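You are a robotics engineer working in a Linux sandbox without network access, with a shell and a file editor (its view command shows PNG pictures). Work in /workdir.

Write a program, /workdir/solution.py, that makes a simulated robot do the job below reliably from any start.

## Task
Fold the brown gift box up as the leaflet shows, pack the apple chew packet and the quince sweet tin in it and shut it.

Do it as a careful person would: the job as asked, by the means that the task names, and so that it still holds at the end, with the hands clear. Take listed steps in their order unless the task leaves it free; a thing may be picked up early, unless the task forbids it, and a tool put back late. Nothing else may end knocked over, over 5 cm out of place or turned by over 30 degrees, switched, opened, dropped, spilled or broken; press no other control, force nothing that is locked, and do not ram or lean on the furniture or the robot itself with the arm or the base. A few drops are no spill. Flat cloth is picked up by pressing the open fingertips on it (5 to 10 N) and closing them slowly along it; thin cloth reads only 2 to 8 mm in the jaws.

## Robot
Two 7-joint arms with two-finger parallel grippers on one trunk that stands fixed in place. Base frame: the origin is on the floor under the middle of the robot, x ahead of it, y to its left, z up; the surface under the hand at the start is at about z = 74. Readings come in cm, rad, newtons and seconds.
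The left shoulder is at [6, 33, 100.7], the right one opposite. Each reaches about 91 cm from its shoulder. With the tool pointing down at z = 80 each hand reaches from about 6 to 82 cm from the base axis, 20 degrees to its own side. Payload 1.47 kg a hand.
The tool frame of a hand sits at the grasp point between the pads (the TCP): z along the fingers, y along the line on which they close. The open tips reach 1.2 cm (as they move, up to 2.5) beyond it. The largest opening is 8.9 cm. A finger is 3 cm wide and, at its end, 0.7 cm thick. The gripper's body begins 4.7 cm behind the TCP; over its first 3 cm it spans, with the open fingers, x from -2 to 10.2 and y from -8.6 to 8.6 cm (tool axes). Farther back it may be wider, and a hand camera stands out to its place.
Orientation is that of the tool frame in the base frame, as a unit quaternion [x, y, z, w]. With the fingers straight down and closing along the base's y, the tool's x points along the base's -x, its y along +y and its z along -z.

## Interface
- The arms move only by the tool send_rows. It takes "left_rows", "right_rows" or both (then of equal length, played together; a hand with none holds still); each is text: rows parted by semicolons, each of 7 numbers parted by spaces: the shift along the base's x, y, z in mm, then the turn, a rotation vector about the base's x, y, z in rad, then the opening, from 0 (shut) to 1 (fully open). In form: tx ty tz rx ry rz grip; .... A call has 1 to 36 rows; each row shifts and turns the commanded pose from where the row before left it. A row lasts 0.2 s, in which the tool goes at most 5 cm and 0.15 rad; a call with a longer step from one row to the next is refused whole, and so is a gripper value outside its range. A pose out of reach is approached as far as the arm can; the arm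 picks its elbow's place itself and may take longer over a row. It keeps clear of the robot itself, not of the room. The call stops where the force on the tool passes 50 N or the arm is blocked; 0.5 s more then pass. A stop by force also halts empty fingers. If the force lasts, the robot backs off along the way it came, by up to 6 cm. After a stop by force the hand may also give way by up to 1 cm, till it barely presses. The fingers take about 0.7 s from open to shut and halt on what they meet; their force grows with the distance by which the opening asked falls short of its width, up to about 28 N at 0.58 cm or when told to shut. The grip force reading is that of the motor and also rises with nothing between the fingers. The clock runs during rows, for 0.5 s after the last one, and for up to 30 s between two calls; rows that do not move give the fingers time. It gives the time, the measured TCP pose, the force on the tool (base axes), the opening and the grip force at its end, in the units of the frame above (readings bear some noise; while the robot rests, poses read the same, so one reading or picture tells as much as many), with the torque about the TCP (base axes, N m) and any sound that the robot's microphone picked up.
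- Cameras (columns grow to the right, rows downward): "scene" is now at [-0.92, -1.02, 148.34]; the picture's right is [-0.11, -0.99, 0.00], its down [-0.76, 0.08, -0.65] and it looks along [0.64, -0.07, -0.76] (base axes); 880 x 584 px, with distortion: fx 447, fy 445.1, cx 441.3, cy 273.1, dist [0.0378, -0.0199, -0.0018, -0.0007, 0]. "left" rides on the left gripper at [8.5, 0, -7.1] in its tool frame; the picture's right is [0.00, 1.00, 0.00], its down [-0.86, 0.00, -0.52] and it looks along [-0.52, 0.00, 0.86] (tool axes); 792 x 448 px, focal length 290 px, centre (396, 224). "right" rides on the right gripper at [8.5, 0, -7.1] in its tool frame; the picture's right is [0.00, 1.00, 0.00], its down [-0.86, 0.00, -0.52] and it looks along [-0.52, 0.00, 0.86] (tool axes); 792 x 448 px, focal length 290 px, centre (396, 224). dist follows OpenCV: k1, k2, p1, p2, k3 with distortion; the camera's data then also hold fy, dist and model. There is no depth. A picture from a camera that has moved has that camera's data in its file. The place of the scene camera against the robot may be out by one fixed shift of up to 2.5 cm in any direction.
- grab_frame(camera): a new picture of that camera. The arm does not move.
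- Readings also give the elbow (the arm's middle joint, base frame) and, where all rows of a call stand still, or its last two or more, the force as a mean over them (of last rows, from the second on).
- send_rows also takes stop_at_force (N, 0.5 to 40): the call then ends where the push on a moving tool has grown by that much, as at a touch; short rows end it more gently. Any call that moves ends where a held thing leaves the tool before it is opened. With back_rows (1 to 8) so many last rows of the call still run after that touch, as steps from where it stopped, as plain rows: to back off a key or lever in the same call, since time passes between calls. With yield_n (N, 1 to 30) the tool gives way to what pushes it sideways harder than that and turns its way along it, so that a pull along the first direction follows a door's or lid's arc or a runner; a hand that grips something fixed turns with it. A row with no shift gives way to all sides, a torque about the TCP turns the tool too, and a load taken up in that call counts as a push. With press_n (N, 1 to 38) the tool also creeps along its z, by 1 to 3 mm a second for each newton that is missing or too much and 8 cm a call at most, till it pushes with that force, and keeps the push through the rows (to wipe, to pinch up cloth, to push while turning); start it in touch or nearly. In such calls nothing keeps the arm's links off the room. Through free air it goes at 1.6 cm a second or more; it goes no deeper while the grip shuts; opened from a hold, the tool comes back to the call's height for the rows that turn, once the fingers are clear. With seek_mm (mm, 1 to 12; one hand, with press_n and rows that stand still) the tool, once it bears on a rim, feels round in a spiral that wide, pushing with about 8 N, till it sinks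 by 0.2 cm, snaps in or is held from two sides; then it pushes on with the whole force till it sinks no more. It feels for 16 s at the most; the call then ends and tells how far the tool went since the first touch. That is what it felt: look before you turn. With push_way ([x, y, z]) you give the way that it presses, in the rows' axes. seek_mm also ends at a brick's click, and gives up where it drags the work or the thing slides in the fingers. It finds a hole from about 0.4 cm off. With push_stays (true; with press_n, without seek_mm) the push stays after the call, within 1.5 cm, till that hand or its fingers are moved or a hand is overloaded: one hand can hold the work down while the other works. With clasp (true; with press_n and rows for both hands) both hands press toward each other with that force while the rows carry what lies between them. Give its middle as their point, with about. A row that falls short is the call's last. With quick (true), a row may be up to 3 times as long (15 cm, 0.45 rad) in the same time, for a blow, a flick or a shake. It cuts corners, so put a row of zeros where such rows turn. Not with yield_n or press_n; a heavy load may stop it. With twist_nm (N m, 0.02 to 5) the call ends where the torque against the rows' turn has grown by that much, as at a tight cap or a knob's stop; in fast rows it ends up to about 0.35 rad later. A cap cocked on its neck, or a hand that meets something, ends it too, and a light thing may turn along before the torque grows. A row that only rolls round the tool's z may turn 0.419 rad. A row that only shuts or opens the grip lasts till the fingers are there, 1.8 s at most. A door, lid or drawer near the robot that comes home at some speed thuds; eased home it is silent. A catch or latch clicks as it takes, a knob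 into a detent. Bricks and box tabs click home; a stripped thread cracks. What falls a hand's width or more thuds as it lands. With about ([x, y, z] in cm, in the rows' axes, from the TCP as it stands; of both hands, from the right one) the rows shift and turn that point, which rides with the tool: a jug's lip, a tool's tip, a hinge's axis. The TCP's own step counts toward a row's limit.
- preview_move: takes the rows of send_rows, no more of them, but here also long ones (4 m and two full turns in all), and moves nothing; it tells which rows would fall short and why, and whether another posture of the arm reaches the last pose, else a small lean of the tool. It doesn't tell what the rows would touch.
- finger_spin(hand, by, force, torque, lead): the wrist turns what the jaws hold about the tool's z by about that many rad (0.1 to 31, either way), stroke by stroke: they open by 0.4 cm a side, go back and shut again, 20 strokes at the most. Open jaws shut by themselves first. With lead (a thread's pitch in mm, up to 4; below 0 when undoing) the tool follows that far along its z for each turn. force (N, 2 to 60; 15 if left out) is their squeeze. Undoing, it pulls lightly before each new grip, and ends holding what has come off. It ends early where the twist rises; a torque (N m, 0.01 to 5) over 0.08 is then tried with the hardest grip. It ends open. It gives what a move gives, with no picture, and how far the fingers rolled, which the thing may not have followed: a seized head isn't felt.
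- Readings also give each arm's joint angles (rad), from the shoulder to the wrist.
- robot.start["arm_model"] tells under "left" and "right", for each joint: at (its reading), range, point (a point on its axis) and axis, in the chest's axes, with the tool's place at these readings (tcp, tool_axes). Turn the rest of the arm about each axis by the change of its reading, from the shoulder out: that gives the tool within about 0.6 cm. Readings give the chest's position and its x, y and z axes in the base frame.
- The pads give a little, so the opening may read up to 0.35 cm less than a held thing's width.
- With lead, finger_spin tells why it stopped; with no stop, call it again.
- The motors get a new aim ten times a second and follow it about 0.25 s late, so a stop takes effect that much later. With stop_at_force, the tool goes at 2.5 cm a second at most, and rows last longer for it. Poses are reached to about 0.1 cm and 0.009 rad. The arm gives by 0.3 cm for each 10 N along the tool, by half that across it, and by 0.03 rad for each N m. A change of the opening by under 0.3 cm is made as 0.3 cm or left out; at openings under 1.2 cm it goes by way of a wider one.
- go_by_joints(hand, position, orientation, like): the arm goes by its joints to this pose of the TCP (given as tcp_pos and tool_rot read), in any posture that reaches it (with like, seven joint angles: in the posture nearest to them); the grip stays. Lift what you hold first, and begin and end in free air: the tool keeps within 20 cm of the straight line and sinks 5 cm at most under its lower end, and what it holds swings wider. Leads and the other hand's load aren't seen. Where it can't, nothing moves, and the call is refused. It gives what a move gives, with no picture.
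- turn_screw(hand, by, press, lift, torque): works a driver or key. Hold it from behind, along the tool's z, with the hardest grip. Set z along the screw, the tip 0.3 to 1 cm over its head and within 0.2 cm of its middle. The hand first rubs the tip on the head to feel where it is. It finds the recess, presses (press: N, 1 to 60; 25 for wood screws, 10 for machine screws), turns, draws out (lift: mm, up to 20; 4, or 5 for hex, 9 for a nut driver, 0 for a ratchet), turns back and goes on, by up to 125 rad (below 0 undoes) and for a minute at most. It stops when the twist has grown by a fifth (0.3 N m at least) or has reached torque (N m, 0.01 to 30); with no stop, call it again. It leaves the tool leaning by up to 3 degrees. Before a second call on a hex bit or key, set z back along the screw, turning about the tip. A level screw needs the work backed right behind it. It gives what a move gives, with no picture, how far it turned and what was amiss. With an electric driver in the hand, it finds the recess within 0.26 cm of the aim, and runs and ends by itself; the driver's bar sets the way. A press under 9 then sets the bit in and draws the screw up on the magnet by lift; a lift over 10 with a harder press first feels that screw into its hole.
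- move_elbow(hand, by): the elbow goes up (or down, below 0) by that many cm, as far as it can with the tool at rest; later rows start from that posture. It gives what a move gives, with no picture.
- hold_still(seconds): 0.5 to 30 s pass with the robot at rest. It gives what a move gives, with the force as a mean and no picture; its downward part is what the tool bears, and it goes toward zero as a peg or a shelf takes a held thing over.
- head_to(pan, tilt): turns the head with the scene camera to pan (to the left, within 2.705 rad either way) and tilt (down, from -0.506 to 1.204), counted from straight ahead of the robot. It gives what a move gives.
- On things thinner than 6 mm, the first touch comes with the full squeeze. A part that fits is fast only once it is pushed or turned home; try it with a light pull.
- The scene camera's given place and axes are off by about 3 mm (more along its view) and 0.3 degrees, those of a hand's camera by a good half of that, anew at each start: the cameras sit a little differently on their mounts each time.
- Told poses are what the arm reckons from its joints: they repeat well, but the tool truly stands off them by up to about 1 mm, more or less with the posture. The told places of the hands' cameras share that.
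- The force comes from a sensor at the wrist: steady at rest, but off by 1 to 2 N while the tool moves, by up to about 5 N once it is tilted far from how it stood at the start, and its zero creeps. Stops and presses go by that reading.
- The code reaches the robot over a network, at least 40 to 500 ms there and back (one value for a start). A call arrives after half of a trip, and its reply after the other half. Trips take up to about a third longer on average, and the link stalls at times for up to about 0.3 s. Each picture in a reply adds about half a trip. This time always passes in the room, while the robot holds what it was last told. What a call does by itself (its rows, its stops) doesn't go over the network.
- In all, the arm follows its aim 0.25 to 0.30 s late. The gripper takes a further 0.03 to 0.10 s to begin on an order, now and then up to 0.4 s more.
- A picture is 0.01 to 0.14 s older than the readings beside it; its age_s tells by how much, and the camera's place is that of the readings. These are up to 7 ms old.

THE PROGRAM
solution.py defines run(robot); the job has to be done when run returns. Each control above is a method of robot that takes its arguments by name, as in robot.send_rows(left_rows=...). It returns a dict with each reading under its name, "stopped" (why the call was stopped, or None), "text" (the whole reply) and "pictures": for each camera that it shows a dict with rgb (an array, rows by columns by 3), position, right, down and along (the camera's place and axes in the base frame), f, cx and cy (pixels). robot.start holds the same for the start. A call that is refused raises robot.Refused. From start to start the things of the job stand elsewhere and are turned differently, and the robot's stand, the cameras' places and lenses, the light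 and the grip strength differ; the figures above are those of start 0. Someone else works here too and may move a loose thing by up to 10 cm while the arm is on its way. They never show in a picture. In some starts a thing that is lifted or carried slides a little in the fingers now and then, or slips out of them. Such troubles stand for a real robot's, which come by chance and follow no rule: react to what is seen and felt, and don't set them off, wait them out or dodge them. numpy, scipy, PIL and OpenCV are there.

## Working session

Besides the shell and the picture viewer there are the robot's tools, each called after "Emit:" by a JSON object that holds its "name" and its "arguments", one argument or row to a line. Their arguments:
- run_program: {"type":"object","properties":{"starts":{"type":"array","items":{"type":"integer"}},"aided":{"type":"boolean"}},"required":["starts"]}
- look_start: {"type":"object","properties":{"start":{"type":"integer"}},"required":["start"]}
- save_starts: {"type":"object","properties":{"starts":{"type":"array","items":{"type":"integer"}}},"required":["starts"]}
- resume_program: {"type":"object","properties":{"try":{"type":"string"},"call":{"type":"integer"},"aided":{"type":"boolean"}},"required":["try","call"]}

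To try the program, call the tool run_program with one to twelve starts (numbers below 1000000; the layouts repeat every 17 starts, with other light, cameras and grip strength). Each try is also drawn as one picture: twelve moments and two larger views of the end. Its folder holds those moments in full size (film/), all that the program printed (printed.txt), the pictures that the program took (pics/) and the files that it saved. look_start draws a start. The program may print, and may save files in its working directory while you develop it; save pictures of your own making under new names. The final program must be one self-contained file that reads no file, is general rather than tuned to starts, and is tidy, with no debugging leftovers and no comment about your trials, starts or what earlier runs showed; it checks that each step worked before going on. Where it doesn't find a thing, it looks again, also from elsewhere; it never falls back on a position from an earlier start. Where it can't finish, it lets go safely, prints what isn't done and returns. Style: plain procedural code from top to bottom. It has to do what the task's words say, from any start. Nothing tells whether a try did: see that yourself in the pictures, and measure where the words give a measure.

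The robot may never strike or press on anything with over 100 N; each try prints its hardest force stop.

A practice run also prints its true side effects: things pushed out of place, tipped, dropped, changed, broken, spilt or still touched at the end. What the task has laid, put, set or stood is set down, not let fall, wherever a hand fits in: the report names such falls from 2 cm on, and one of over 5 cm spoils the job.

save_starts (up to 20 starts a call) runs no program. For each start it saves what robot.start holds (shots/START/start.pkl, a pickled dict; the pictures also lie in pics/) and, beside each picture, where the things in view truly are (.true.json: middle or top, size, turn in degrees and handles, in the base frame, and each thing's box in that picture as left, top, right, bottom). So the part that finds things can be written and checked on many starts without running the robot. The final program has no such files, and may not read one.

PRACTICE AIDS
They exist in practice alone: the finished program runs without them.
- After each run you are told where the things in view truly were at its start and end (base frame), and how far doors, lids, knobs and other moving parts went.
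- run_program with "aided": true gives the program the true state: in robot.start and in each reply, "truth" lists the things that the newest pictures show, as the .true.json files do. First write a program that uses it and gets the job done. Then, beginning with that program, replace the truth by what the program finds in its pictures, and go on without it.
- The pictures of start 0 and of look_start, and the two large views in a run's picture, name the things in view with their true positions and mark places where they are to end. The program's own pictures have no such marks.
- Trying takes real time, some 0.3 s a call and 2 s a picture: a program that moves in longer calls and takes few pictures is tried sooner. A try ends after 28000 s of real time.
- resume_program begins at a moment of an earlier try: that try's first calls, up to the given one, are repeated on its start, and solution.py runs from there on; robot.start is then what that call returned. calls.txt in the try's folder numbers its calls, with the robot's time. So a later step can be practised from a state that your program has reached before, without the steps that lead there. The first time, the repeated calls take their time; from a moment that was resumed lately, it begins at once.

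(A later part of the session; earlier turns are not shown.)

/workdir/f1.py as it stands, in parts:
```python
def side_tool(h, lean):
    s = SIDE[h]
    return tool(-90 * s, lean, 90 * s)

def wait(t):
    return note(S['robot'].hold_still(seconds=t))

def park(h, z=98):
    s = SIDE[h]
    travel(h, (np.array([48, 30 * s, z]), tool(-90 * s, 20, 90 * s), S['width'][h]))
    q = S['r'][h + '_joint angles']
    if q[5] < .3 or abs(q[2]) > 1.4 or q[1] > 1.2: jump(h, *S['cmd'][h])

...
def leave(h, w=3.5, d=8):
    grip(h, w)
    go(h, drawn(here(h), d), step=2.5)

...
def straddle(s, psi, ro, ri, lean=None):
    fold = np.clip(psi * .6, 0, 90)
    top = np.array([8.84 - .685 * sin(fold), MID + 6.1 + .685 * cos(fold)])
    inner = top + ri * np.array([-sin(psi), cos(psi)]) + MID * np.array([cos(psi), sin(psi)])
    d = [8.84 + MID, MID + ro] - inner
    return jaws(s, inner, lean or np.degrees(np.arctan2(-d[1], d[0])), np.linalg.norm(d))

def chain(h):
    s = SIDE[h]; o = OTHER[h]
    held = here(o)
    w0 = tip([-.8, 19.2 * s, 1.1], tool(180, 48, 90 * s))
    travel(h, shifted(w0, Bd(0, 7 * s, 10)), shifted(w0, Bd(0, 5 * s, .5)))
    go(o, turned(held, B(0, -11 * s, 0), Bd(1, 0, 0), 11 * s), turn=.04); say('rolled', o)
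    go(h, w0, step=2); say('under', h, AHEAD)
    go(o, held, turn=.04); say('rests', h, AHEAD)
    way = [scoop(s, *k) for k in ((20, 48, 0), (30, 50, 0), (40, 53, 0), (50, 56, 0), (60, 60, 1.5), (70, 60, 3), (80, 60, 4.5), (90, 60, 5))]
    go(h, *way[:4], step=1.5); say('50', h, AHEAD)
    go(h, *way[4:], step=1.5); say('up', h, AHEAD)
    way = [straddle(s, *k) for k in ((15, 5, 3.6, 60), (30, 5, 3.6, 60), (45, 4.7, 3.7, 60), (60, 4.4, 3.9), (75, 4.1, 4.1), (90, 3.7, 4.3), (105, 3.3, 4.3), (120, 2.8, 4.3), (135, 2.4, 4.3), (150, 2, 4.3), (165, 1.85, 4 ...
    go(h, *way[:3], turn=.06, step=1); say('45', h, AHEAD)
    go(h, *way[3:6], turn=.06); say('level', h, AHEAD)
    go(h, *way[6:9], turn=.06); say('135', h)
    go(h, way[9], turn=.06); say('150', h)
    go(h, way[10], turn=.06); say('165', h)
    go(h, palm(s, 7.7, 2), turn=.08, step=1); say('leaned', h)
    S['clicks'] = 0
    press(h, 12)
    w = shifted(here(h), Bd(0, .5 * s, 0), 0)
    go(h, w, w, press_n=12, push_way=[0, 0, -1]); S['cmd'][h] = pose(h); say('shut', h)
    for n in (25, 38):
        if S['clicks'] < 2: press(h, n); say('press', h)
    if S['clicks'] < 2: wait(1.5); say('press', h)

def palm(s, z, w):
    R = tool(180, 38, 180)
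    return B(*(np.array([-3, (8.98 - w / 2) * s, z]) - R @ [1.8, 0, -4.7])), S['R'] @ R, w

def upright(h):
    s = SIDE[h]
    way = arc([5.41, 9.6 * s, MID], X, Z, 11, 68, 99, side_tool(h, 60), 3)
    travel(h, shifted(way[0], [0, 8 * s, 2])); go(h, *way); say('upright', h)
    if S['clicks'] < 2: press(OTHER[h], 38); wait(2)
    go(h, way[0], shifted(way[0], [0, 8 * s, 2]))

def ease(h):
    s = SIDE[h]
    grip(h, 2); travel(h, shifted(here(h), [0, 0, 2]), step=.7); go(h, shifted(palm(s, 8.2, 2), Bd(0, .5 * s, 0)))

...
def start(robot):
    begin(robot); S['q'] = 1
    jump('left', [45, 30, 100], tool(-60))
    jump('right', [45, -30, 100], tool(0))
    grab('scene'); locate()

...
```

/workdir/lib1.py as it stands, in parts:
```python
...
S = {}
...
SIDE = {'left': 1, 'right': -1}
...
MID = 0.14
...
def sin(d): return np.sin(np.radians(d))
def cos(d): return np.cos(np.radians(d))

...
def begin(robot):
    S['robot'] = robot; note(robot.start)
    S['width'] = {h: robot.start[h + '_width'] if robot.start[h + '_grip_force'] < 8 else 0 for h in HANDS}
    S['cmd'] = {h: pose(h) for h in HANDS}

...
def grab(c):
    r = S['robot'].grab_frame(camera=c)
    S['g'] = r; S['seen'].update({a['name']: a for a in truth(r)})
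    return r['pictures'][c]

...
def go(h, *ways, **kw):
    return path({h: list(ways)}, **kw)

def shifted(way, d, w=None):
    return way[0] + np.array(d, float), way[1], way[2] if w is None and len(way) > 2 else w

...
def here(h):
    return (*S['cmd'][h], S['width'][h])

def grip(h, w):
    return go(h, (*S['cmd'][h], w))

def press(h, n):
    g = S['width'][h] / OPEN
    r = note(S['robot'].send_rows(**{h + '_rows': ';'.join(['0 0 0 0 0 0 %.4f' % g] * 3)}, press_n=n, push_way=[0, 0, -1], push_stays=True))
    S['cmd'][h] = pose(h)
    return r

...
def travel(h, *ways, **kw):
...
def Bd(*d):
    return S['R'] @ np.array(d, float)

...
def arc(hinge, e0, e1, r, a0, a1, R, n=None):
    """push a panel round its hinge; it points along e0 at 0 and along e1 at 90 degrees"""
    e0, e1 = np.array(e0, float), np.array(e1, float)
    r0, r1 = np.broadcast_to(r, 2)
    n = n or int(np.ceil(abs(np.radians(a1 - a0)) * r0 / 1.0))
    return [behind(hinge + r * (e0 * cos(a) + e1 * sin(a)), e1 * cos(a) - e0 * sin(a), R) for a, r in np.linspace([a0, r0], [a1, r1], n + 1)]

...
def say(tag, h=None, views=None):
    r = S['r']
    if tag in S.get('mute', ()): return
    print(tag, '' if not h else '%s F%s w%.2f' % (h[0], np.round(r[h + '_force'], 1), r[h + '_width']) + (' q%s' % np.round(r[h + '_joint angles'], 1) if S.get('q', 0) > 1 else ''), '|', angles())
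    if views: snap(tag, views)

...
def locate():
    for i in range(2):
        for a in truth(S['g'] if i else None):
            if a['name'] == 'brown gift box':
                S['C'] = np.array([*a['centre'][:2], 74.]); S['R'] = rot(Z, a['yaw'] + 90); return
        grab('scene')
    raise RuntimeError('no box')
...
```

View /workdir/runs/024_start0/film.png

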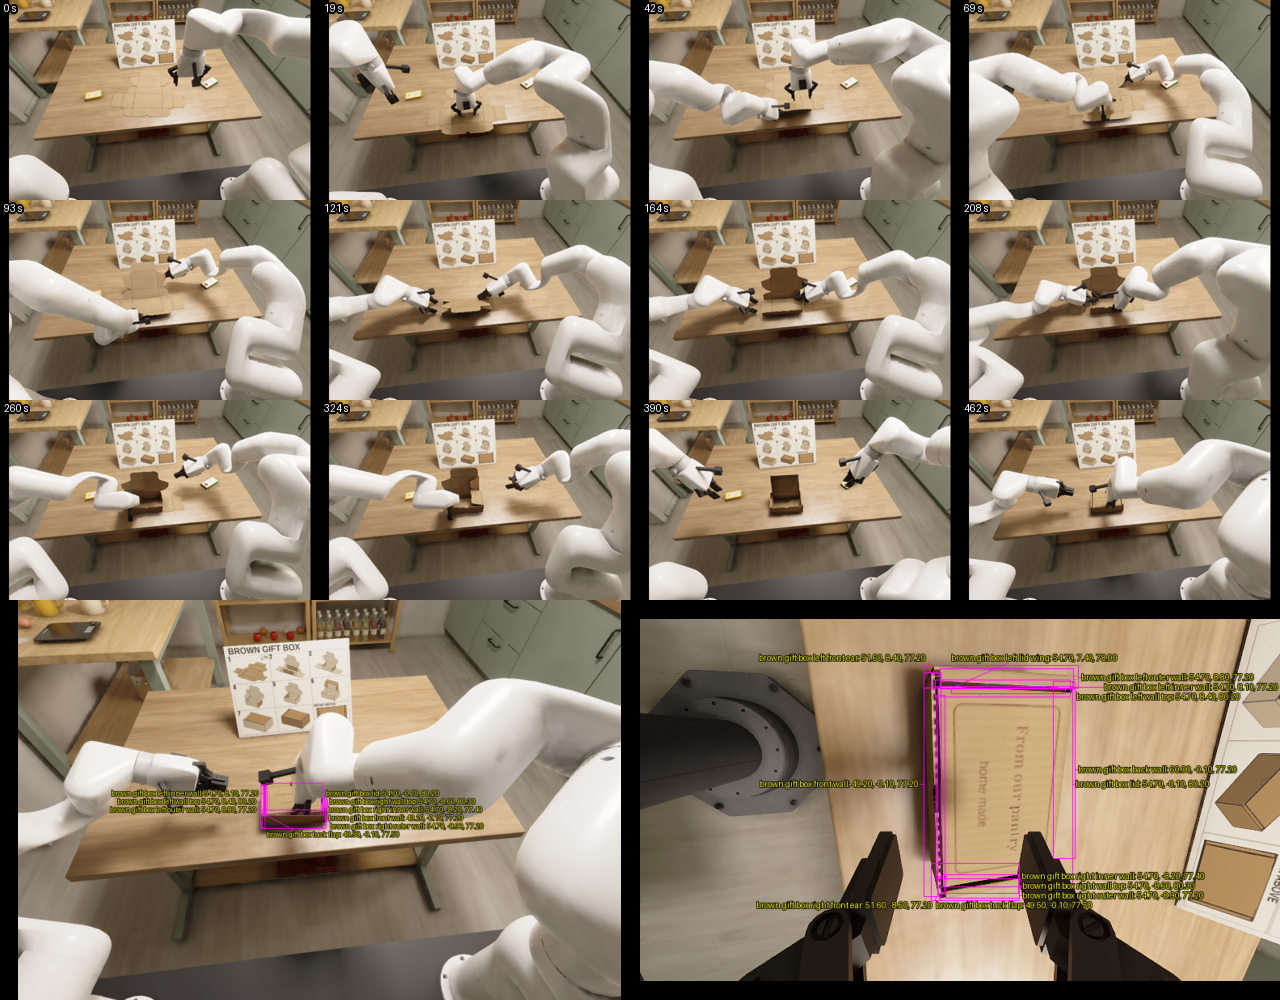

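```bash
cd /workdir && cat runs/024_start0/printed.txt | head -48; ls runs/024_start0 runs/024_start0/film runs/024_start0/pics
```

```text
   jump left [ 0.08 -0.28  0.    2.24  0.    1.19 -0.97] 0.000
   jump right [ 0.08 -0.28 -0.    2.24 -0.    1.19  0.08] 0.000
   off right [0.15 0.12 0.13] 0.3
   seat stopped in row 10  du 0.19 r 3.20
   off right [-0.11 -0.01 -0.15] 0.3
   jump left [ 0.22 -0.21  0.    2.22  0.    1.13 -2.4 ] 0.000
   seat stopped in row 9 ( du 0.02 r 3.75
   off left [ 0.   -0.05  0.03] 0.8
   seat stopped in row 9 ( du -0.00 r 2.96
shut l F[0.6 0.2 9.3] w0.96 | 54.3,0.1,-2 Ltop=60 FW=90 BW=80
press l F[-5.   6.1 24.1] w0.92 | 54.3,0.1,-2 Ltop=60 FW=90 BW=80
press l F[-8.1 10.9 39.2] w0.92 | 54.3,0.0,-2 Ltop=60 FW=90 BW=81
press l F[-7.1  9.9 38.2] w0.92 | 54.4,0.0,-2 Ltop=62 FW=90 BW=81
upright r F[ 1.6 -1.  -0.7] w0.00 | 54.4,-0.1,-2 Ltop=68 Rwing=20 BW=91 FW=88 lid=7
   HEARD click, click
   off left [-0.16  0.27 -2.12] 0.7
shut r F[-5.2  1.2 11.7] w3.00 | 54.8,0.5,1 Rtop=99 Ltop=91 Rwing=86
press r F[-10.   -2.4  25.5] w3.00 | 54.8,0.5,1 Rtop=99 Ltop=91 Rwing=86
press r F[-11.8  -3.9  38. ] w3.00 | 54.8,0.5,1 Rtop=99 Ltop=91 Rwing=86
press r F[-11.7  -4.2  38.1] w3.00 | 54.8,0.5,1 Rtop=99 Ltop=91 Rwing=86
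   off right [ 0.02 -0.53 -1.94] 0.6
wing 35 r F[-0.8 -0.1  0.1] w3.04 | 54.3,0.2,-1 Ltop=91 Rwing=82 Rtop=72 BW=88
wing 71 r F[-0.7 -0.2  0.3] w3.04 | 54.3,0.2,-1 Ltop=91 Rwing=82 Rtop=72 BW=88
wing 107 r F[-1.3 -0.5 -0.3] w3.04 | 54.2,0.2,-1 Ltop=91 Rwing=101 Rtop=72 BW=88
wing r F[-1.7 -0.8 -0.3] w3.04 | 54.3,0.2,-1 Ltop=91 Rwing=158 lid=-7 Rtop=74 BW=87
wing done r F[-0.5  0.1  0. ] w3.04 | 54.3,0.2,-1 Ltop=91 BW=87 FW=88 lid=-5 Rwing=159 Rtop=75
   jump left [-0.01 -0.15 -0.09  2.19  0.36  1.16 -1.82] 0.000
wing 35 l F[2.5 2.4 0.6] w0.00 | 54.1,0.2,0 Rtop=73 Lwing=40 Rwing=93 Ltop=90 BW=91
wing 71 l F[1.4 3.7 1.4] w0.00 | 54.4,0.1,0 Rtop=73 Lwing=68 Rwing=93 Ltop=90 BW=91
wing 107 l F[-0.6  4.5  1.8] w0.00 | 54.5,0.1,-1 Rtop=73 Lwing=105 Ltop=90 Rwing=93 BW=91
wing l F[-0.7  3.4  0.7] w0.00 | 54.6,0.1,-2 Rtop=73 Lwing=165 Rwing=93 Ltop=90 lid=-6
wing done l F[0.  1.5 1.1] w0.00 | 54.5,0.2,-1 Rtop=73 Rwing=93 BW=88 FW=88 Lwing=97
flap l F[0.6 2.  2.2] w0.33 | 54.4,0.1,-1 Rtop=73 Rwing=93 BW=89 Lwing=97 FW=88 Ltop=90
flap l F[-1.4  4.3  6.2] w0.33 | 54.6,0.1,-1 Rtop=73 flap=40 Rwing=93 Lwing=97 lid=-9 BW=85 FW=88 Ltop=90
flap l F[1.7 4.3 8.5] w0.33 | 54.5,0.0,-1 Rtop=73 flap=86 Lwing=97 lid=-27 Rwing=93 BW=84 FW=88 Ltop=90
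flap l F[ 1.1  4.1 10.5] w0.26 | 54.5,0.0,-1 Rtop=73 flap=131 Lwing=96 lid=-46 Rwing=93 BW=84 FW=88
flap done l F[0.4 1.9 0.9] w3.46 | 54.5,0.1,-1 Rtop=73 Rwing=93 flap=73 BW=91 FW=88 Lwing=96 lid=-24
gripped r F[ 0.1 -0.6  1.8] w5.48 | 54.5,0.1,-1 Lwing=96 Ltop=90 flap=73 lid=-24 Rtop=77 FW=88
7.6
   off right [ 0.11  0.03 -0.15] 0.5
in r F[-0.5 -0.1 -0.3] w5.48 | 54.6,0.4,0 BW=91 FW=88 Rtop=78 Ltop=90
put r F[-0.6 -0.3  0.1] w6.11 | 54.6,0.4,0 BW=91 FW=88 Rtop=78 Ltop=90
gripped l F[ 0.1 -0.2  0.8] w5.68 | 54.6,0.4,0 Ltop=90 Lwing=96 Rwing=93 Rtop=78
18.2
in l F[ 0.  -0.1 -0.2] w5.68 | 54.6,0.2,0 BW=91 FW=88 Ltop=90 Rtop=79 lid=-24
put l F[ 0.  -0.1  0.5] w6.34 | 54.6,0.2,0 BW=91 FW=88 Ltop=90 Rtop=79 lid=-24
lid r F[ 0.2 -0.2  0.9] w8.42 | 54.7,-0.2,0 flap=77 Ltop=94 Lwing=97 lid=17 Rwing=93 Rtop=79 BW=91 FW=88
clamp r F[0.1 0.  3.1] w6.24 | 54.7,-0.2,0 Ltop=94 flap=77 Lwing=97 lid=40 Rwing=93 Rtop=79 FW=88 BW=91
runs/024_start0:
calls.txt
film
film.png
pics
printed.txt
solution.py

runs/024_start0/film:
00_0s.png
01_19s.png
02_42s.png
03_69s.png
04_93s.png
05_121s.png
06_164s.png
07_208s.png
08_260s.png
09_324s.png
10_390s.png
11_462s.png

runs/024_start0/pics:
000_left.json
000_left.png
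000_right.json
000_right.png
000_scene.json
000_scene.png
004_scene.json
004_scene.png
213_scene.json
213_scene.png
224_scene.json
224_scene.png
```

```bash
cd /workdir && sed -n 100,160p runs/024_start0/calls.txt | cut -c1-220
```

```text
100 240.1 s send_rows
101 241.4 s send_rows
102 243.5 s hold_still
103 244.7 s send_rows
104 246.3 s send_rows
105 248.3 s send_rows
106 250.3 s send_rows
107 252.1 s send_rows
108 253.4 s send_rows
109 256.0 s hold_still
110 257.8 s send_rows
111 258.8 s send_rows
112 260.0 s send_rows
113 260.9 s send_rows
114 261.9 s send_rows
115 266.3 s send_rows
116 267.9 s send_rows
117 269.2 s send_rows
118 270.8 s send_rows
119 272.8 s send_rows
120 274.7 s send_rows
121 276.7 s send_rows
122 279.9 s send_rows
123 282.0 s send_rows
124 283.1 s send_rows
125 284.1 s send_rows
126 286.7 s send_rows
127 287.9 s send_rows
128 289.0 s send_rows
129 290.2 s send_rows
130 291.5 s send_rows
131 293.6 s hold_still
132 299.2 s send_rows
133 300.4 s send_rows
134 301.3 s send_rows
135 302.5 s send_rows
136 303.4 s send_rows
137 307.0 s send_rows
138 308.9 s send_rows
139 311.5 s send_rows
140 312.7 s send_rows
141 314.0 s send_rows
142 315.4 s send_rows
143 321.0 s hold_still
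144 324.4 s send_rows
145 329.0 s send_rows
146 330.4 s send_rows
147 331.6 s send_rows
148 332.7 s send_rows
149 334.1 s send_rows
150 337.9 s send_rows
151 341.2 s go_by_joints
152 343.2 s send_rows
153 345.8 s send_rows
154 347.1 s send_rows
155 348.4 s send_rows
156 349.9 s send_rows
157 355.5 s hold_still
158 358.9 s send_rows
159 360.8 s send_rows
160 362.9 s send_rows
```

```bash
cd /workdir && python3 -c "
from PIL import Image
a=[Image.open('runs/024_start0/film/'+n) for n in ('08_260s.png','09_324s.png','10_390s.png')]
print(a[0].size)
w,h=a[0].size
o=Image.new('RGB',(1500,500))
for i,im in enumerate(a): o.paste(im.crop((int(w*.3),int(h*.2),int(w*.3)+280,int(h*.2)+280)).resize((500,500),Image.LANCZOS),(i*500,0))
o.save('tmp/a.png')"
```

```text
(640, 400)
```

View /workdir/tmp/a.png

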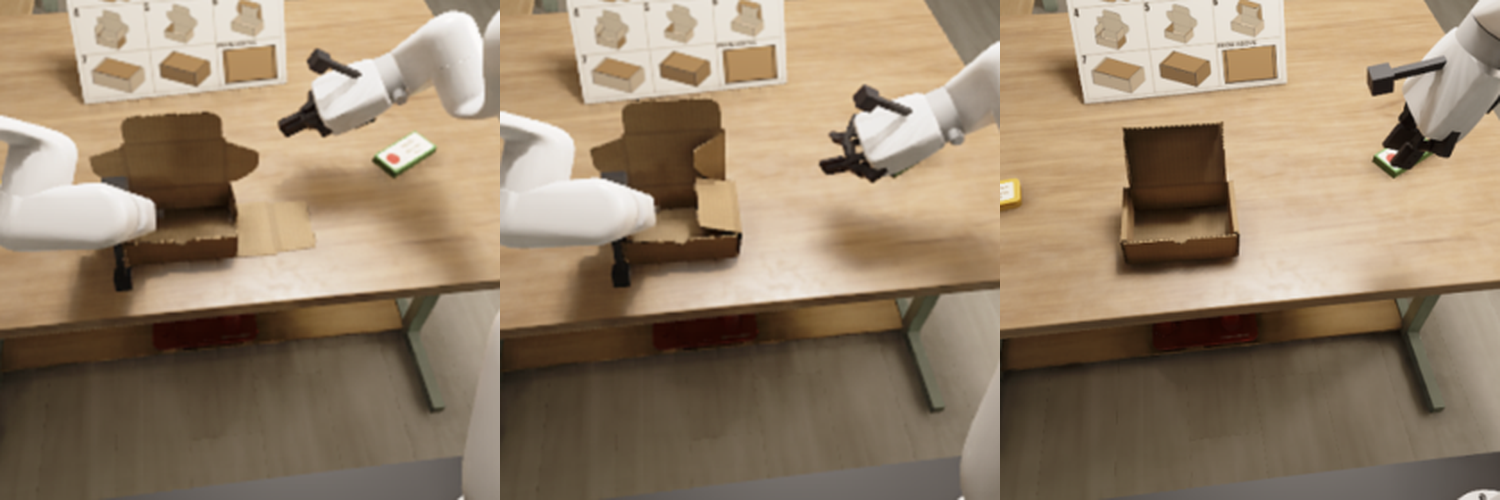

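```bash
cd /workdir
python3 - <<'E'
import re
s=open('/workdir/f1.py').read()
s=s.replace("way = arc([5.41, 9.6 * s, MID], X, Z, 11, 68, 99, side_tool(h, 60), 3)","way = arc([5.41, 6.5 * s, MID], X, Z, 5.2, 62, 93, side_tool(h, 60), 3)")
s=s.replace("grip(h, 2); travel(h, shifted(here(h), [0, 0, 2]), step=.7)","grip(h, S['r'][h + '_width'] + 1); travel(h, shifted(here(h), [0, 0, 2]), step=.7)")
open('/workdir/f1.py','w').write(s)
E
cat > x2.py <<'E'
S['hide'] = 'left (outer|inner|front|back|lid)'
def run(robot):
    begin(robot); S['width']={'left':0,'right':0}; grab('scene'); locate(); S['clicks']=0
    leave('right'); park('right')
    upright('right'); say('clicks %d' % S['clicks'])
    ease('left'); grip('left', 0); locate()
    chain('right')
E
cat lib1.py f1.py x2.py > solution.py
```

```text
(no output)
```

Emit:
{"name": "resume_program", "arguments": {
  "try": "024_start0",
  "call": 102,
  "aided": true
}}

```text
start 0: the program ran to its end; ended at 298 s after 32 calls; force stops 0; side effects: gift box front is still touched; gift box right side is still touched; gift box right inner is still touched; gift box left side is still touched; gift box left inner is still touched; picture: runs/025_start0/film.png
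truly, at the start (base frame, cm): brown gift box middle [57.8, -0.6, 74.1], turned -97.0 degrees; apple chew packet middle [67.4, -41.9, 74.9], turned -60.0 degrees; brown gift box inside top [58.2, -0.7, 74.3], turned -97.0 degrees; quince sweet tin middle [64.9, 32.1, 74.9], turned -80.0 degrees; brown gift box right front ear middle [48.3, -10.4, 74.1], turned to -0.0 degrees (shut 90.0, open 0.0); brown gift box right inner wall middle [55.6, -19.1, 74.1], turned to 0.0 degrees (shut 90.0, open 0.0); brown gift box right wall top middle [56.0, -15.8, 74.1], turned to 0.0 degrees (shut 90.0, open 0.0); brown gift box right outer wall middle [56.4, -12.4, 74.1], turned to -0.0 degrees (shut 90.0, open 0.0); brown gift box front wall middle [49.5, 0.4, 74.1], turned to 0.0 degrees (shut 90.0, open 0.0); brown gift box right back ear middle [64.8, -12.4, 74.1], turned to 0.0 degrees (shut 90.0, open 0.0); brown gift box back wall middle [66.2, -1.6, 74.1], turned to -0.0 degrees (shut 90.0, open 0.0); brown gift box right lid wing middle [73.3, -12.5, 74.1], turned to 0.0 degrees (shut 90.0, open 0.0); brown gift box left front ear middle [50.9, 11.2, 74.1], turned to -0.0 degrees (shut 90.0, open 0.0); brown gift box left outer wall middle [59.3, 11.2, 74.1], turned to -0.0 degrees (shut 90.0, open 0.0); brown gift box lid middle [74.5, -2.6, 74.1], turned to -0.0 degrees (shut 90.0, open 0.0); brown gift box left back ear middle [67.4, 9.2, 74.1], turned to 0.0 degrees (shut 90.0, open 0.0)
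truly, at the end (base frame, cm): brown gift box middle [55.8, 0.4, 74.1], turned -86.0 degrees; apple chew packet middle [67.4, -41.9, 74.9], turned -60.0 degrees; brown gift box inside top [56.2, 0.4, 74.3], turned -86.0 degrees; quince sweet tin middle [64.9, 32.1, 74.9], turned -80.0 degrees; brown gift box right outer wall middle [56.5, -8.4, 77.2], turned to 90.4 degrees (shut 90.0, open 0.0); brown gift box left wall top middle [55.2, 8.9, 80.2], turned to 91.7 degrees (shut 90.0, open 0.0); brown gift box right front ear middle [53.4, -8.3, 77.1], turned to 90.0 degrees (shut 90.0, open 0.0); brown gift box left inner wall middle [55.3, 8.5, 77.2], turned to 88.8 degrees (shut 90.0, open 0.0); brown gift box left outer wall middle [55.2, 9.2, 77.2], turned to 89.6 degrees (shut 90.0, open 0.0); brown gift box left back ear middle [58.4, 9.1, 77.2], turned to 89.5 degrees (shut 90.0, open 0.0); brown gift box left front ear middle [52.2, 8.6, 77.1], turned to 89.5 degrees (shut 90.0, open 0.0); brown gift box left lid wing middle [61.1, 10.7, 85.5], turned to 0.2 degrees (shut 90.0, open 0.0); brown gift box front wall middle [50.4, 0.0, 77.2], turned to 89.2 degrees (shut 90.0, open 0.0); brown gift box back wall middle [61.4, 0.8, 77.2], turned to 87.4 degrees (shut 90.0, open 0.0); brown gift box right lid wing middle [61.9, -9.1, 85.5], turned to 13.4 degrees (shut 90.0, open 0.0); brown gift box lid middle [61.8, 0.8, 85.5], turned to -0.3 degrees (shut 90.0, open 0.0)
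truly, parts that move: brown gift box right front ear turns from 90 (shut) to 0 (open) degrees: -0 at the start, -0 to 141.9 on the way, 90 at the end; brown gift box right inner wall turns from 90 (shut) to 0 (open) degrees: 0 at the start, 0 to 103.9 on the way, 103.9 at the end; brown gift box right wall top turns from 90 (shut) to 0 (open) degrees: 0 at the start, 0 to 99.3 on the way, 70 at the end; brown gift box right outer wall turns from 90 (shut) to 0 (open) degrees: -0 at the start, -0 to 90.4 on the way, 90.4 at the end; brown gift box front wall turns from 90 (shut) to 0 (open) degrees: 0 at the start, 0 to 127.8 on the way, 89.2 at the end; brown gift box right back ear turns from 90 (shut) to 0 (open) degrees: 0 at the start, -14.3 to 141.4 on the way, 90 at the end; brown gift box back wall turns from 90 (shut) to 0 (open) degrees: -0 at the start, -0.3 to 143 on the way, 87.4 at the end; brown gift box right lid wing turns from 90 (shut) to 0 (open) degrees: 0 at the start, 0 to 31.4 on the way, 13.4 at the end
   off right [-0.12  0.09  0.11] 0.7
upright r F[ 4.1 -3.4 -3.6] w0.00 | 54.1,-0.3,-4 t3 Ltop=74 Rbe=82 Rwing=31 BW=84 FW=89
   HEARD click, click
clicks 2  | 54.5,-0.3,-2 Ltop=86 Rwing=10 BW=88 Rbe=82 FW=89
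   off left [-0.16  0.32 -2.02] 2.2
rolled l F[0.2 1.  0.5] w0.96 | 54.2,0.1,-2 t11 Ltop=93 BW=88 FW=89
under r F[-0.9 -0.2 -0.4] w0.00 | 54.3,0.2,-2 t11 Ltop=93 BW=88 FW=89
rests r F[-0.7 -1.  -0.8] w0.00 | 54.3,0.0,-2 Ltop=93 Rin=6 Rtop=6 Rout=12 BW=88 FW=89
50 r F[-1.1 -0.4 -1.2] w0.00 | 54.2,-0.1,-2 Ltop=93 Rin=8 Rtop=8 Rout=41 BW=88 Rwing=10 FW=89
up r F[-0.8 -5.3  1.7] w5.41 | 54.4,0.5,-2 Rin=9 Ltop=92 Rtop=10 Rout=61 Rwing=16 Rfe=87 Rbe=86
45 r F[-1.  -2.9  0.1] w5.48 | 54.3,0.2,-2 Ltop=92 Rtop=11 Rin=8 Rout=90 Rfe=90 Rbe=90 Rwing=12
level r F[-0.8 -4.3  3.6] w5.81 | 54.3,0.2,-2 Rtop=62 Ltop=92 Rin=11 Rout=90 Rfe=90 Rbe=90 Rwing=13
135 r F[-0.2  0.   0.5] w4.03 | 54.2,-0.1,-2 Rtop=99 Ltop=92 Rin=33 Rout=90 Rfe=90 Rbe=90 FW=89
150 r F[-0.8 -0.2  2.5] w3.14 | 54.2,0.0,-2 Ltop=92 Rtop=99 Rin=49 Rout=90 Rfe=90 Rbe=90 FW=89
165 r F[0.  1.1 4. ] w2.38 | 54.2,0.0,-2 Ltop=92 Rtop=99 Rin=60 Rout=90 Rfe=90 Rbe=90 Rwing=13
leaned r F[-12.8  -1.4   7.8] w2.38 | 55.9,0.3,4 Ltop=92 Rtop=92 Rin=69 Rfe=90 Rout=90 Rbe=90 FW=89
shut r F[-11.1   1.6   9.5] w1.91 | 55.9,0.3,4 Ltop=92 Rtop=80 Rin=87 Rfe=90 Rout=90 Rbe=90 FW=89
press r F[-17.3  -3.7  27.2] w1.88 | 55.9,0.3,4 Ltop=92 Rtop=78 Rin=89 Rfe=90 Rout=90 Rbe=90 FW=89
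press r F[-12.8  -3.4  25.6] w1.75 | 55.8,0.3,4 Ltop=92 Rtop=73 Rin=97 Rout=90 Rfe=90 Rbe=90 FW=89
press r F[-11.4  -4.2  35.9] w1.65 | 55.8,0.4,4 Rin=104 Rout=90 Ltop=92 Rfe=90 Rtop=70 Rbe=90 FW=89
```

```bash
cd /workdir && python3 - <<'E'
s=open('/workdir/f1.py').read()
a=s.index("    way = [straddle(s, *k) for k in ((15, 5"); b=s.index("def palm(")
s=s[:a]+'''    way = [straddle(s, *k) for k in ((15, 5, 3.6, 60), (30, 5, 3.6, 60), (45, 4.7, 3.7, 60), (60, 4.4, 3.9), (75, 4.1, 4.1), (90, 3.7, 4.3), (105, 3.2, 4.4), (120, 2.6, 4.6), (135, 1.9, 4.8), (150, 1.4, 5), (165, 1.2, 5), (180, 1.2, 5))]
    go(h, *way[:3], turn=.06, step=1); say('45', h, AHEAD)
    go(h, *way[3:6], turn=.06); say('level', h, AHEAD)
    go(h, *way[6:9], turn=.06); say('135', h)
    go(h, way[9], turn=.06); say('150', h)
    end = shifted(way[11], [0, 0, 0], 0)
    go(h, shifted(way[10], [0, 0, 0], 0), end, end, turn=.06); say('shut', h)
    wait(3); say('shut', h)
    go(h, shifted(here(h), Bd(0, -.5 * s, 0), S['r'][h + '_width'] + 1.1)); say('opened', h)
    go(h, palm(s, 8, S['width'][h]), turn=.08, step=1); say('leaned', h)
    S['clicks'] = 0
    seat_tabs(h)

def seat_tabs(h):
    s = SIDE[h]
    w = palm(s, 7.7, 1.0)
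    go(h, w, w); say('guided', h)
    for n in (12, 25, 38):
        if S['clicks'] < 2: press(h, n); say('press', h)
    if S['clicks'] < 2: wait(1.5); say('press', h)

'''+s[b:]
s=s.replace("way = arc([5.41, 6.5 * s, MID], X, Z, 5.2, 62, 93, side_tool(h, 60), 3)","way = arc([5.41, 9.4 * s, MID], X, Z, 11, 68, 93, side_tool(h, 60), 3)")
open('/workdir/f1.py','w').write(s)
E
cat > x2.py <<'E'
S['hide'] = 'left (outer|front|lid)'
S['mute'] = 'rolled under rests 50 45'.split()
def run(robot):
    begin(robot); S['width']={'left':0,'right':0}; grab('scene'); locate(); S['clicks']=0
    grip('left', 2); say('open', 'left'); travel('left', shifted(here('left'), [0, 0, 2]), step=.7); say('up', 'left')
    seat_tabs('left')
    if S['clicks'] < 2: grip('left', 0)
    leave('right'); park('right')
    if S['clicks'] < 2: upright('right')
    say('clicks %d' % S['clicks'])
    ease('left'); grip('left', 0); locate()
    S['hide'] = 'left'
    chain('right')
E
cat lib1.py f1.py x2.py > solution.py
```

```text
(no output)
```

Emit:
{"name": "resume_program", "arguments": {
  "try": "024_start0",
  "call": 102,
  "aided": true
}}

```text
start 0: the program ran to its end; ended at 300 s after 31 calls; force stops 0; side effects: gift box right side is still touched; gift box right inner is still touched; gift box left side is still touched; gift box left inner is still touched; picture: runs/026_start0/film.png
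truly, at the start (base frame, cm): brown gift box middle [57.8, -0.6, 74.1], turned -97.0 degrees; apple chew packet middle [67.4, -41.9, 74.9], turned -60.0 degrees; brown gift box inside top [58.2, -0.7, 74.3], turned -97.0 degrees; quince sweet tin middle [64.9, 32.1, 74.9], turned -80.0 degrees; brown gift box right front ear middle [48.3, -10.4, 74.1], turned to -0.0 degrees (shut 90.0, open 0.0); brown gift box right inner wall middle [55.6, -19.1, 74.1], turned to 0.0 degrees (shut 90.0, open 0.0); brown gift box right wall top middle [56.0, -15.8, 74.1], turned to 0.0 degrees (shut 90.0, open 0.0); brown gift box right outer wall middle [56.4, -12.4, 74.1], turned to -0.0 degrees (shut 90.0, open 0.0); brown gift box front wall middle [49.5, 0.4, 74.1], turned to 0.0 degrees (shut 90.0, open 0.0); brown gift box right back ear middle [64.8, -12.4, 74.1], turned to 0.0 degrees (shut 90.0, open 0.0); brown gift box back wall middle [66.2, -1.6, 74.1], turned to -0.0 degrees (shut 90.0, open 0.0); brown gift box right lid wing middle [73.3, -12.5, 74.1], turned to 0.0 degrees (shut 90.0, open 0.0); brown gift box left front ear middle [50.9, 11.2, 74.1], turned to -0.0 degrees (shut 90.0, open 0.0); brown gift box left outer wall middle [59.3, 11.2, 74.1], turned to -0.0 degrees (shut 90.0, open 0.0); brown gift box lid middle [74.5, -2.6, 74.1], turned to -0.0 degrees (shut 90.0, open 0.0); brown gift box left back ear middle [67.4, 9.2, 74.1], turned to 0.0 degrees (shut 90.0, open 0.0)
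truly, at the end (base frame, cm): brown gift box middle [54.0, 0.0, 74.2], turned -92.0 degrees; apple chew packet middle [67.4, -41.9, 74.9], turned -60.0 degrees; brown gift box inside top [54.4, 0.0, 74.3], turned -92.0 degrees; quince sweet tin middle [64.9, 32.1, 74.9], turned -80.0 degrees; brown gift box right wall top middle [53.7, -8.6, 80.3], turned to 80.2 degrees (shut 90.0, open 0.0); brown gift box left wall top middle [54.3, 8.4, 80.3], turned to 91.4 degrees (shut 90.0, open 0.0); brown gift box right outer wall middle [53.7, -8.9, 77.2], turned to 89.6 degrees (shut 90.0, open 0.0); brown gift box left inner wall middle [54.3, 8.1, 77.3], turned to 89.0 degrees (shut 90.0, open 0.0); brown gift box left outer wall middle [54.3, 8.8, 77.3], turned to 89.8 degrees (shut 90.0, open 0.0); brown gift box right front ear middle [50.7, -8.4, 77.1], turned to 89.5 degrees (shut 90.0, open 0.0); brown gift box left front ear middle [51.2, 8.6, 77.2], turned to 89.5 degrees (shut 90.0, open 0.0); brown gift box left lid wing middle [60.0, 9.7, 85.6], turned to 0.2 degrees (shut 90.0, open 0.0); brown gift box right lid wing middle [58.9, -10.1, 85.5], turned to 10.1 degrees (shut 90.0, open 0.0); brown gift box back wall middle [59.5, -0.2, 77.3], turned to 88.9 degrees (shut 90.0, open 0.0); brown gift box front wall middle [48.6, 0.1, 77.2], turned to 89.1 degrees (shut 90.0, open 0.0); brown gift box lid middle [59.6, -0.3, 85.5], turned to -0.3 degrees (shut 90.0, open 0.0)
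truly, parts that move: brown gift box right front ear turns from 90 (shut) to 0 (open) degrees: -0 at the start, -0 to 90.6 on the way, 89.5 at the end; brown gift box right inner wall turns from 90 (shut) to 0 (open) degrees: 0 at the start, 0 to 108.7 on the way, 99 at the end; brown gift box right wall top turns from 90 (shut) to 0 (open) degrees: 0 at the start, 0 to 98.1 on the way, 80.2 at the end; brown gift box right outer wall turns from 90 (shut) to 0 (open) degrees: -0 at the start, -0 to 90.4 on the way, 89.6 at the end; brown gift box front wall turns from 90 (shut) to 0 (open) degrees: 0 at the start, 0 to 89.8 on the way, 89.1 at the end; brown gift box right back ear turns from 90 (shut) to 0 (open) degrees: 0 at the start, 0 to 90.6 on the way, 89.5 at the end; brown gift box back wall turns from 90 (shut) to 0 (open) degrees: -0 at the start, -0 to 88.9 on the way, 88.9 at the end; brown gift box right lid wing turns from 90 (shut) to 0 (open) degrees: 0 at the start, 0 to 13.7 on the way, 10.1 at the end
open l F[-6.1  7.2 32.8] w2.05 | 54.4,0.0,-2 Lin=103 Ltop=68 Lbe=90 FW=90 Rfe=81 BW=81 Rbe=82
   off left [-0.16  0.12 -1.91] 0.6
up l F[-0.6  0.9  2. ] w2.05 | 54.2,0.2,-1 Lin=107 Ltop=64 Lbe=90 FW=89 Rfe=81 BW=82 Rbe=82
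guided l F[-1.9  1.4 -1.3] w0.92 | 54.4,0.1,-2 Lin=116 Ltop=63 Lbe=90 FW=90 Rfe=81 BW=82 Rbe=82
press l F[-0.9  2.6  8.6] w1.09 | 54.2,0.1,-2 Lin=113 Lbe=90 Ltop=66 FW=90 Rfe=81 BW=82 Rbe=82
press l F[-5.7  8.  26.7] w0.92 | 54.2,0.1,-2 Lin=110 Lbe=90 Ltop=70 FW=90 Rfe=81 BW=82 Rbe=82
press l F[-3.4 11.1 40.3] w0.96 | 54.3,0.0,-2 Lin=108 Lbe=90 Ltop=72 FW=90 Rfe=81 BW=82 Rbe=82
   HEARD click, click
press l F[-4.2  8.3 32.1] w0.96 | 54.3,-0.1,-2 Lbe=90 Lin=101 Ltop=80 FW=90 Rfe=81 BW=83 Rbe=82
   off right [-0.08  0.18  0.04] 0.8
clicks 2  | 54.3,-0.1,-3 Lbe=90 Lin=97 Ltop=84 BW=87 FW=90 Rbe=82 Rfe=81 Rwing=11
   off left [-0.3   0.06 -2.01] 0.7
   off right [ 0.09 -0.22  0.17] 0.3
up r F[-1.7 -5.6  1.5] w5.25 | 54.1,0.5,-2 Rin=8 Rtop=10 Rout=62 Rwing=14 Rfe=87 Rbe=86 BW=88
level r F[-1.1 -2.7  2.4] w5.97 | 54.0,0.1,-2 Rtop=65 Rin=12 Rout=90 Rfe=90 Rbe=90 Rwing=10 BW=87
135 r F[-0.6 -0.5  1.2] w4.39 | 54.0,0.0,-2 Rin=38 Rtop=96 Rout=89 Rfe=89 Rbe=89 FW=89 BW=87
150 r F[-0.3 -0.7  0.1] w3.46 | 54.0,0.0,-2 Rin=51 Rout=89 Rfe=89 Rtop=98 Rbe=89 FW=89 BW=87
shut r F[-1.5  1.3  7.7] w2.44 | 54.0,-0.1,-2 Rin=75 Rout=90 Rtop=88 Rfe=91 Rbe=91 FW=89 BW=88
shut r F[-0.4 -4.2  9.1] w1.19 | 54.1,0.2,-2 Rin=109 Rout=90 Rfe=90 Rtop=71 Rbe=90 BW=88 FW=89
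opened r F[-0.9 -2.3 -0.8] w2.31 | 54.0,0.1,-2 Rin=101 Rout=90 Rfe=90 Rtop=78 Rbe=90 FW=89 BW=88
leaned r F[-1.  -0.6 -0.4] w2.28 | 54.0,0.0,-2 Rtop=80 Rin=99 Rout=90 Rbe=90 Rfe=90 Rwing=10 BW=88
   HEARD click, click
guided r F[-0.7 -0.6 -0.1] w1.06 | 54.0,0.0,-2 Rtop=80 Rin=99 Rout=90 Rbe=90 Rfe=90 Rwing=10 BW=89
```

```bash
cd /workdir && grep -h "Rwing" runs/019_start0/printed.txt runs/020_start0/printed.txt runs/021_start0/printed.txt | cut -c1-150 | head -24
```

```text
pressed l F[-2.   3.2 13.6] w5.08 q[ 0.7  0.5 -0.2  2.1 -0.8  0.2 -1.8] | box [53.9, 0.1, 74.1] 0.0 t0 Rwing=21 FW=28 BW=13 lid=6 
back r F[ 0.9 -1.1  0.9] w0.00 q[-0.6  0.6  0.8  2.   0.9  0.9 -2.2] | box [54.0, 0.1, 74.1] 0.0 t0 Rwing=24 BW=92 FW=28 lid=7 
free r F[-0.4 -0.1  0. ] w0.00 q[-0.4  1.   0.6  1.4  0.7  0.9 -2. ] | box [54.0, 0.1, 74.1] 0.0 t0 Rwing=11 FW=28 BW=45 
round l F[0.6 1.7 1. ] w3.40 q[ 0.8  0.3 -0.1  2.5 -3.   0.5  1.9] | box [54.0, 0.1, 74.1] 0.0 t0 Rwing=11 FW=28 BW=45 
pinched l F[0.2 2.5 0.6] w0.26 q[ 0.8  0.2 -0.1  2.5 -3.   0.4  1.9] | box [54.1, 0.1, 74.3] 1.0 t1 Rwing=11 FW=43 BW=47 
held l F[0.4 2.  1.5] w0.26 q[ 0.6  0.2  0.   2.4 -3.   0.4  1.9] | box [54.2, 0.1, 74.2] 1.0 t0 Rwing=11 FW=47 BW=46 
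111 r F[ 0.9 -0.6  0.3] w0.00 q[-0.6  0.6  0.8  2.   0.9  0.8 -2.2] | box [54.1, 0.1, 74.4] 0.0 t2 Rwing=20 FW=50 lid=4 BW=104 
over r F[ 1.6 -0.6  0.8] w0.00 q[-0.7  0.6  0.8  2.2  1.   0.7 -2.3] | box [54.0, 0.0, 74.3] 0.0 t1 Rwing=23 FW=49 lid=4 
free r F[-0.4  0.2 -0.3] w0.00 q[-0.6  0.8  0.7  1.6  0.7  1.  -2.1] | box [54.2, 0.1, 74.2] 0.0 t0 FW=47 Rwing=11 BW=77 
over l F[0.1 0.6 3.7] w0.26 q[-0.4  1.3  1.1  1.5 -0.4  1.3 -0.8] | box [54.0, 0.0, 74.1] 0.0 t0 FW=128 BW=69 Rwing=11 
back l F[-0.6  2.   5.9] w0.26 q[-0.7  0.9  1.2  2.2 -0.8  0.5 -0.6] | box [54.2, 0.1, 74.2] 0.0 t0 FW=89 Rwing=11 BW=69 
ear r F[ 0.4 -0.6  0.2] w0.00 q[-0.6  0.8  0.8  2.1  1.   0.6 -2.4] | box [54.1, 0.0, 74.1] 0.0 t0 Rfe=143 FW=89 BW=69 Rwing=11 
ear 27 r F[ 0.3 -1.2 -0.8] w0.00 q[-0.6  0.9  0.7  1.9  0.8  0.8 -2.3] | box [54.1, 0.0, 74.1] -1.0 t0 Rbe=19 FW=90 Rwing=11 Rfe=83 BW=81 
ear r F[-0.6 -2.5 -0.1] w0.00 q[-0.5  0.9  0.8  1.9  0.9  0.6 -2.3] | box [54.2, 0.1, 74.2] 0.0 t0 Rbe=146 FW=90 Rfe=83 BW=73 Rwing=11 
let go  | box [54.2, 0.1, 74.1] 0.0 t0 Rbe=85 Rwing=11 Rfe=83 BW=71 FW=74 
round r F[-0.4 -0.6 -0.2] w3.40 q[-0.2  0.4  0.8  2.4  0.6 -0.1 -1.8] | box [54.2, 0.1, 74.1] 0.0 t0 FW=74 Rfe=83 Rbe=85 BW=71 Rwing=11 
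pinched r F[-0.3 -0.1 -0.2] w0.26 q[-0.2  0.4  0.8  2.4  0.6 -0.1 -1.8] | box [54.3, 0.1, 74.3] 0.0 t2 FW=72 Rfe=83 Rbe=85 BW=71 Rwing=11 
rolled r F[-0.7  0.1  0.1] w0.26 q[-0.3  0.4  0.8  2.3  0.8  0.4 -1.9] | box [54.3, -0.1, 76.3] 0.0 t11 FW=88 Rfe=83 Rout=9 Rbe=85 BW=72 Lfe=84 Rwing=
up r F[-0.4 -0.8  0.3] w5.02 q[ 1.9 -1.6 -1.7  2.2 -0.9  0.7 -2.6] | box [54.5, 0.2, 74.2] 0.0 t0 Lin=122 Lout=90 Ltop=56 Lfe=90 Rin=7 Rtop=8 Lbe=90 R
45 r F[ 0.2 -0.9  2.3] w5.45 q[ 2.  -1.7 -1.8  2.1 -0.9  0.6 -2.6] | box [54.5, 0.2, 74.1] 0.0 t0 Lin=122 Lout=90 Ltop=57 Rtop=28 Lfe=90 Rin=13 Lbe=90
level r F[-0.8 -1.2  1.3] w5.78 q[ 2.3 -1.2 -1.8  2.1 -1.   0.8 -2.2] | box [54.5, 0.2, 74.1] 0.0 t0 Lin=121 Rtop=72 Lout=90 Ltop=58 Rin=12 Lfe=90 Rou
135 r F[-0.3  0.2  1.8] w4.03 q[ 2.5 -1.1 -1.9  2.  -1.1  0.9 -2.1] | box [54.5, 0.2, 74.1] 0.0 t0 Lin=121 Lout=90 Rtop=73 Ltop=59 Rin=63 Rout=90 Lfe=
150 r F[-0.4  0.4  1.8] w3.00 q[ 2.5 -1.  -1.9  1.9 -1.1  1.  -2. ] | box [54.5, 0.2, 74.2] 0.0 t0 Lin=120 Rin=79 Lout=90 Ltop=59 Rtop=73 Rout=88 Rfe=
165 r F[-0.3  2.1  1.6] w2.05 q[ 2.6 -1.  -1.9  1.9 -1.1  1.  -2. ] | box [54.5, 0.2, 74.1] 0.0 t0 Lin=120 Rin=94 Lout=90 Rout=89 Ltop=59 Rtop=71 Rfe=
```

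```bash
cd /workdir && ls shots/0 shots/0/pics && python3 - <<'E'
import json,glob,numpy as np,pickle
for k in range(17):
    T={}
    for f in glob.glob(f'shots/{k}/pics/*.true.json'):
        t=json.load(open(f)); t=t.get('things',t) if isinstance(t,dict) else t
        for a in t: T[a['name']]=a
    s=pickle.load(open(f'shots/{k}/start.pkl','rb'))
    b=T['brown gift box']; out=f"{k:2d} box {b['centre'][0]:.1f},{b['centre'][1]:5.1f},{b['yaw']+90:3.0f} "
    for n,L,W in (('apple chew packet',11,5.4),('quince sweet tin',9.6,5.6)):
        if n not in T: out+=' | ---'; continue
        a=T[n]; c,sn=np.cos(np.radians(a['yaw'])),np.sin(np.radians(a['yaw']))
        P=np.array([[a['centre'][0]+i*L/2*c-j*W/2*sn,a['centre'][1]+i*L/2*sn+j*W/2*c] for i in np.linspace(-1,1,9) for j in np.linspace(-1,1,5)])
        d=np.hypot(np.maximum(P[:,0]-58.8,0),np.maximum(abs(P[:,1])-22,0)).min()
        out+=f" | {a['centre'][0]:.0f},{a['centre'][1]:.0f},{a['yaw']:4.0f} xmin {P[:,0].min():.0f} |y|min {abs(P[:,1]).min():.0f} d {d:.1f}"
    print(out, [n[:10] for n in T if 'gift' not in n and 'apple' not in n and 'quince' not in n], np.round(s['pictures']['scene']['position'],0), s['head pan, tilt'])
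E
```

```text
shots/0:
pics
start.pkl

shots/0/pics:
000_left.json
000_left.png
000_left.true.json
000_right.json
000_right.png
000_right.true.json
000_scene.json
000_scene.png
000_scene.true.json
 0 box 57.8, -0.6, -7  | 67,-42, -60 xmin 62 |y|min 36 d 16.0 | 65,32, -80 xmin 61 |y|min 27 d 6.4 [] [ -1.  -1. 148.] [-0.11, 0.867]
 1 box 53.0, -4.2, -3  | 69,-38, 141 xmin 63 |y|min 32 d 13.0 | 64,35,  -3 xmin 59 |y|min 32 d 10.1 [] [ -1.  -1. 148.] [-0.091, 0.874]
 2 box 58.3,  7.6, 19  | 74,-30,  94 xmin 71 |y|min 24 d 11.9 | 74,39,-118 xmin 69 |y|min 34 d 17.8 [] [ -2.   1. 147.] [0.117, 0.998]
 3 box 58.5,  4.4, -4  | 74,-37, -94 xmin 71 |y|min 32 d 16.2 | 68,39, -49 xmin 63 |y|min 33 d 15.4 [] [ -1.   0. 149.] [0.014, 0.848]
 4 box 53.0, -3.3,  4  | 68,-39, -50 xmin 63 |y|min 33 d 13.3 | 68,26,-172 xmin 63 |y|min 23 d 4.8 [] [ -1.  -1. 148.] [-0.096, 0.894]
 5 box 54.1,  3.1,  8  | 68,-43,  88 xmin 65 |y|min 38 d 17.1 | 66,33,  58 xmin 61 |y|min 27 d 8.5 [] [ -1.   0. 148.] [0.016, 0.887]
 6 box 53.7,  8.3, 12  | 64,-32,-135 xmin 58 |y|min 26 d 7.9 | 65,38,  23 xmin 59 |y|min 34 d 11.9 [] [ -1.   1. 148.] [0.11, 0.89]
 7 box 51.2,-10.1,  5  | 63,-36, -85 xmin 60 |y|min 30 d 8.7 | 70,36,-107 xmin 66 |y|min 30 d 12.3 [] [ -1.  -0. 148.] [-0.051, 0.904]
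 8 box 55.8, -1.7,  0  | 69,-42, -47 xmin 63 |y|min 37 d 16.6 | 63,31,  92 xmin 60 |y|min 27 d 4.8 [] [ -1.  -1. 149.] [-0.131, 0.829]
 9 box 52.9, -1.0,-12  | 63,-40,  57 xmin 58 |y|min 34 d 13.4 | 66,31, 154 xmin 61 |y|min 26 d 8.3 [] [ -1.  -1. 148.] [-0.106, 0.908]
10 box 54.3, -1.8,  5  | 65,-37, -80 xmin 62 |y|min 32 d 10.9 | 63,34,  84 xmin 60 |y|min 29 d 7.6 [] [ -0.  -0. 149.] [-0.017, 0.792]
11 box 54.8, -3.2,-10  | 69,-40, -56 xmin 64 |y|min 34 d 15.6 | 66,29, 170 xmin 60 |y|min 25 d 5.1 [] [ -2.   0. 147.] [0.033, 0.976]
12 box 58.3,  9.1,  0  | 62,-32, 147 xmin 56 |y|min 27 d 4.6 | 68,37,  13 xmin 63 |y|min 33 d 12.2 [] [ -1.   1. 148.] [0.075, 0.866]
13 box 53.3, -3.7,  5  | 69,-42,  68 xmin 64 |y|min 35 d 16.3 | 65,34,  18 xmin 59 |y|min 30 d 8.3 [] [ -1.  -1. 148.] [-0.077, 0.89]
14 box 53.5,  9.8, -4  | 64,-26, -86 xmin 61 |y|min 20 d 1.7 | 69,40, -92 xmin 66 |y|min 35 d 14.9 [] [ -0.   2. 149.] [0.175, 0.789]
15 box 52.5,  8.5, 21  | 62,-33, 135 xmin 56 |y|min 27 d 5.0 | 68,40, -33 xmin 63 |y|min 35 d 17.6 [] [ -1.   1. 148.] [0.07, 0.899]
16 box 55.2, -6.9,  0  | 65,-36,-179 xmin 60 |y|min 34 d 11.7 | 68,38,   6 xmin 63 |y|min 35 d 13.6 [] [ -1.   0. 148.] [0.002, 0.885]
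```

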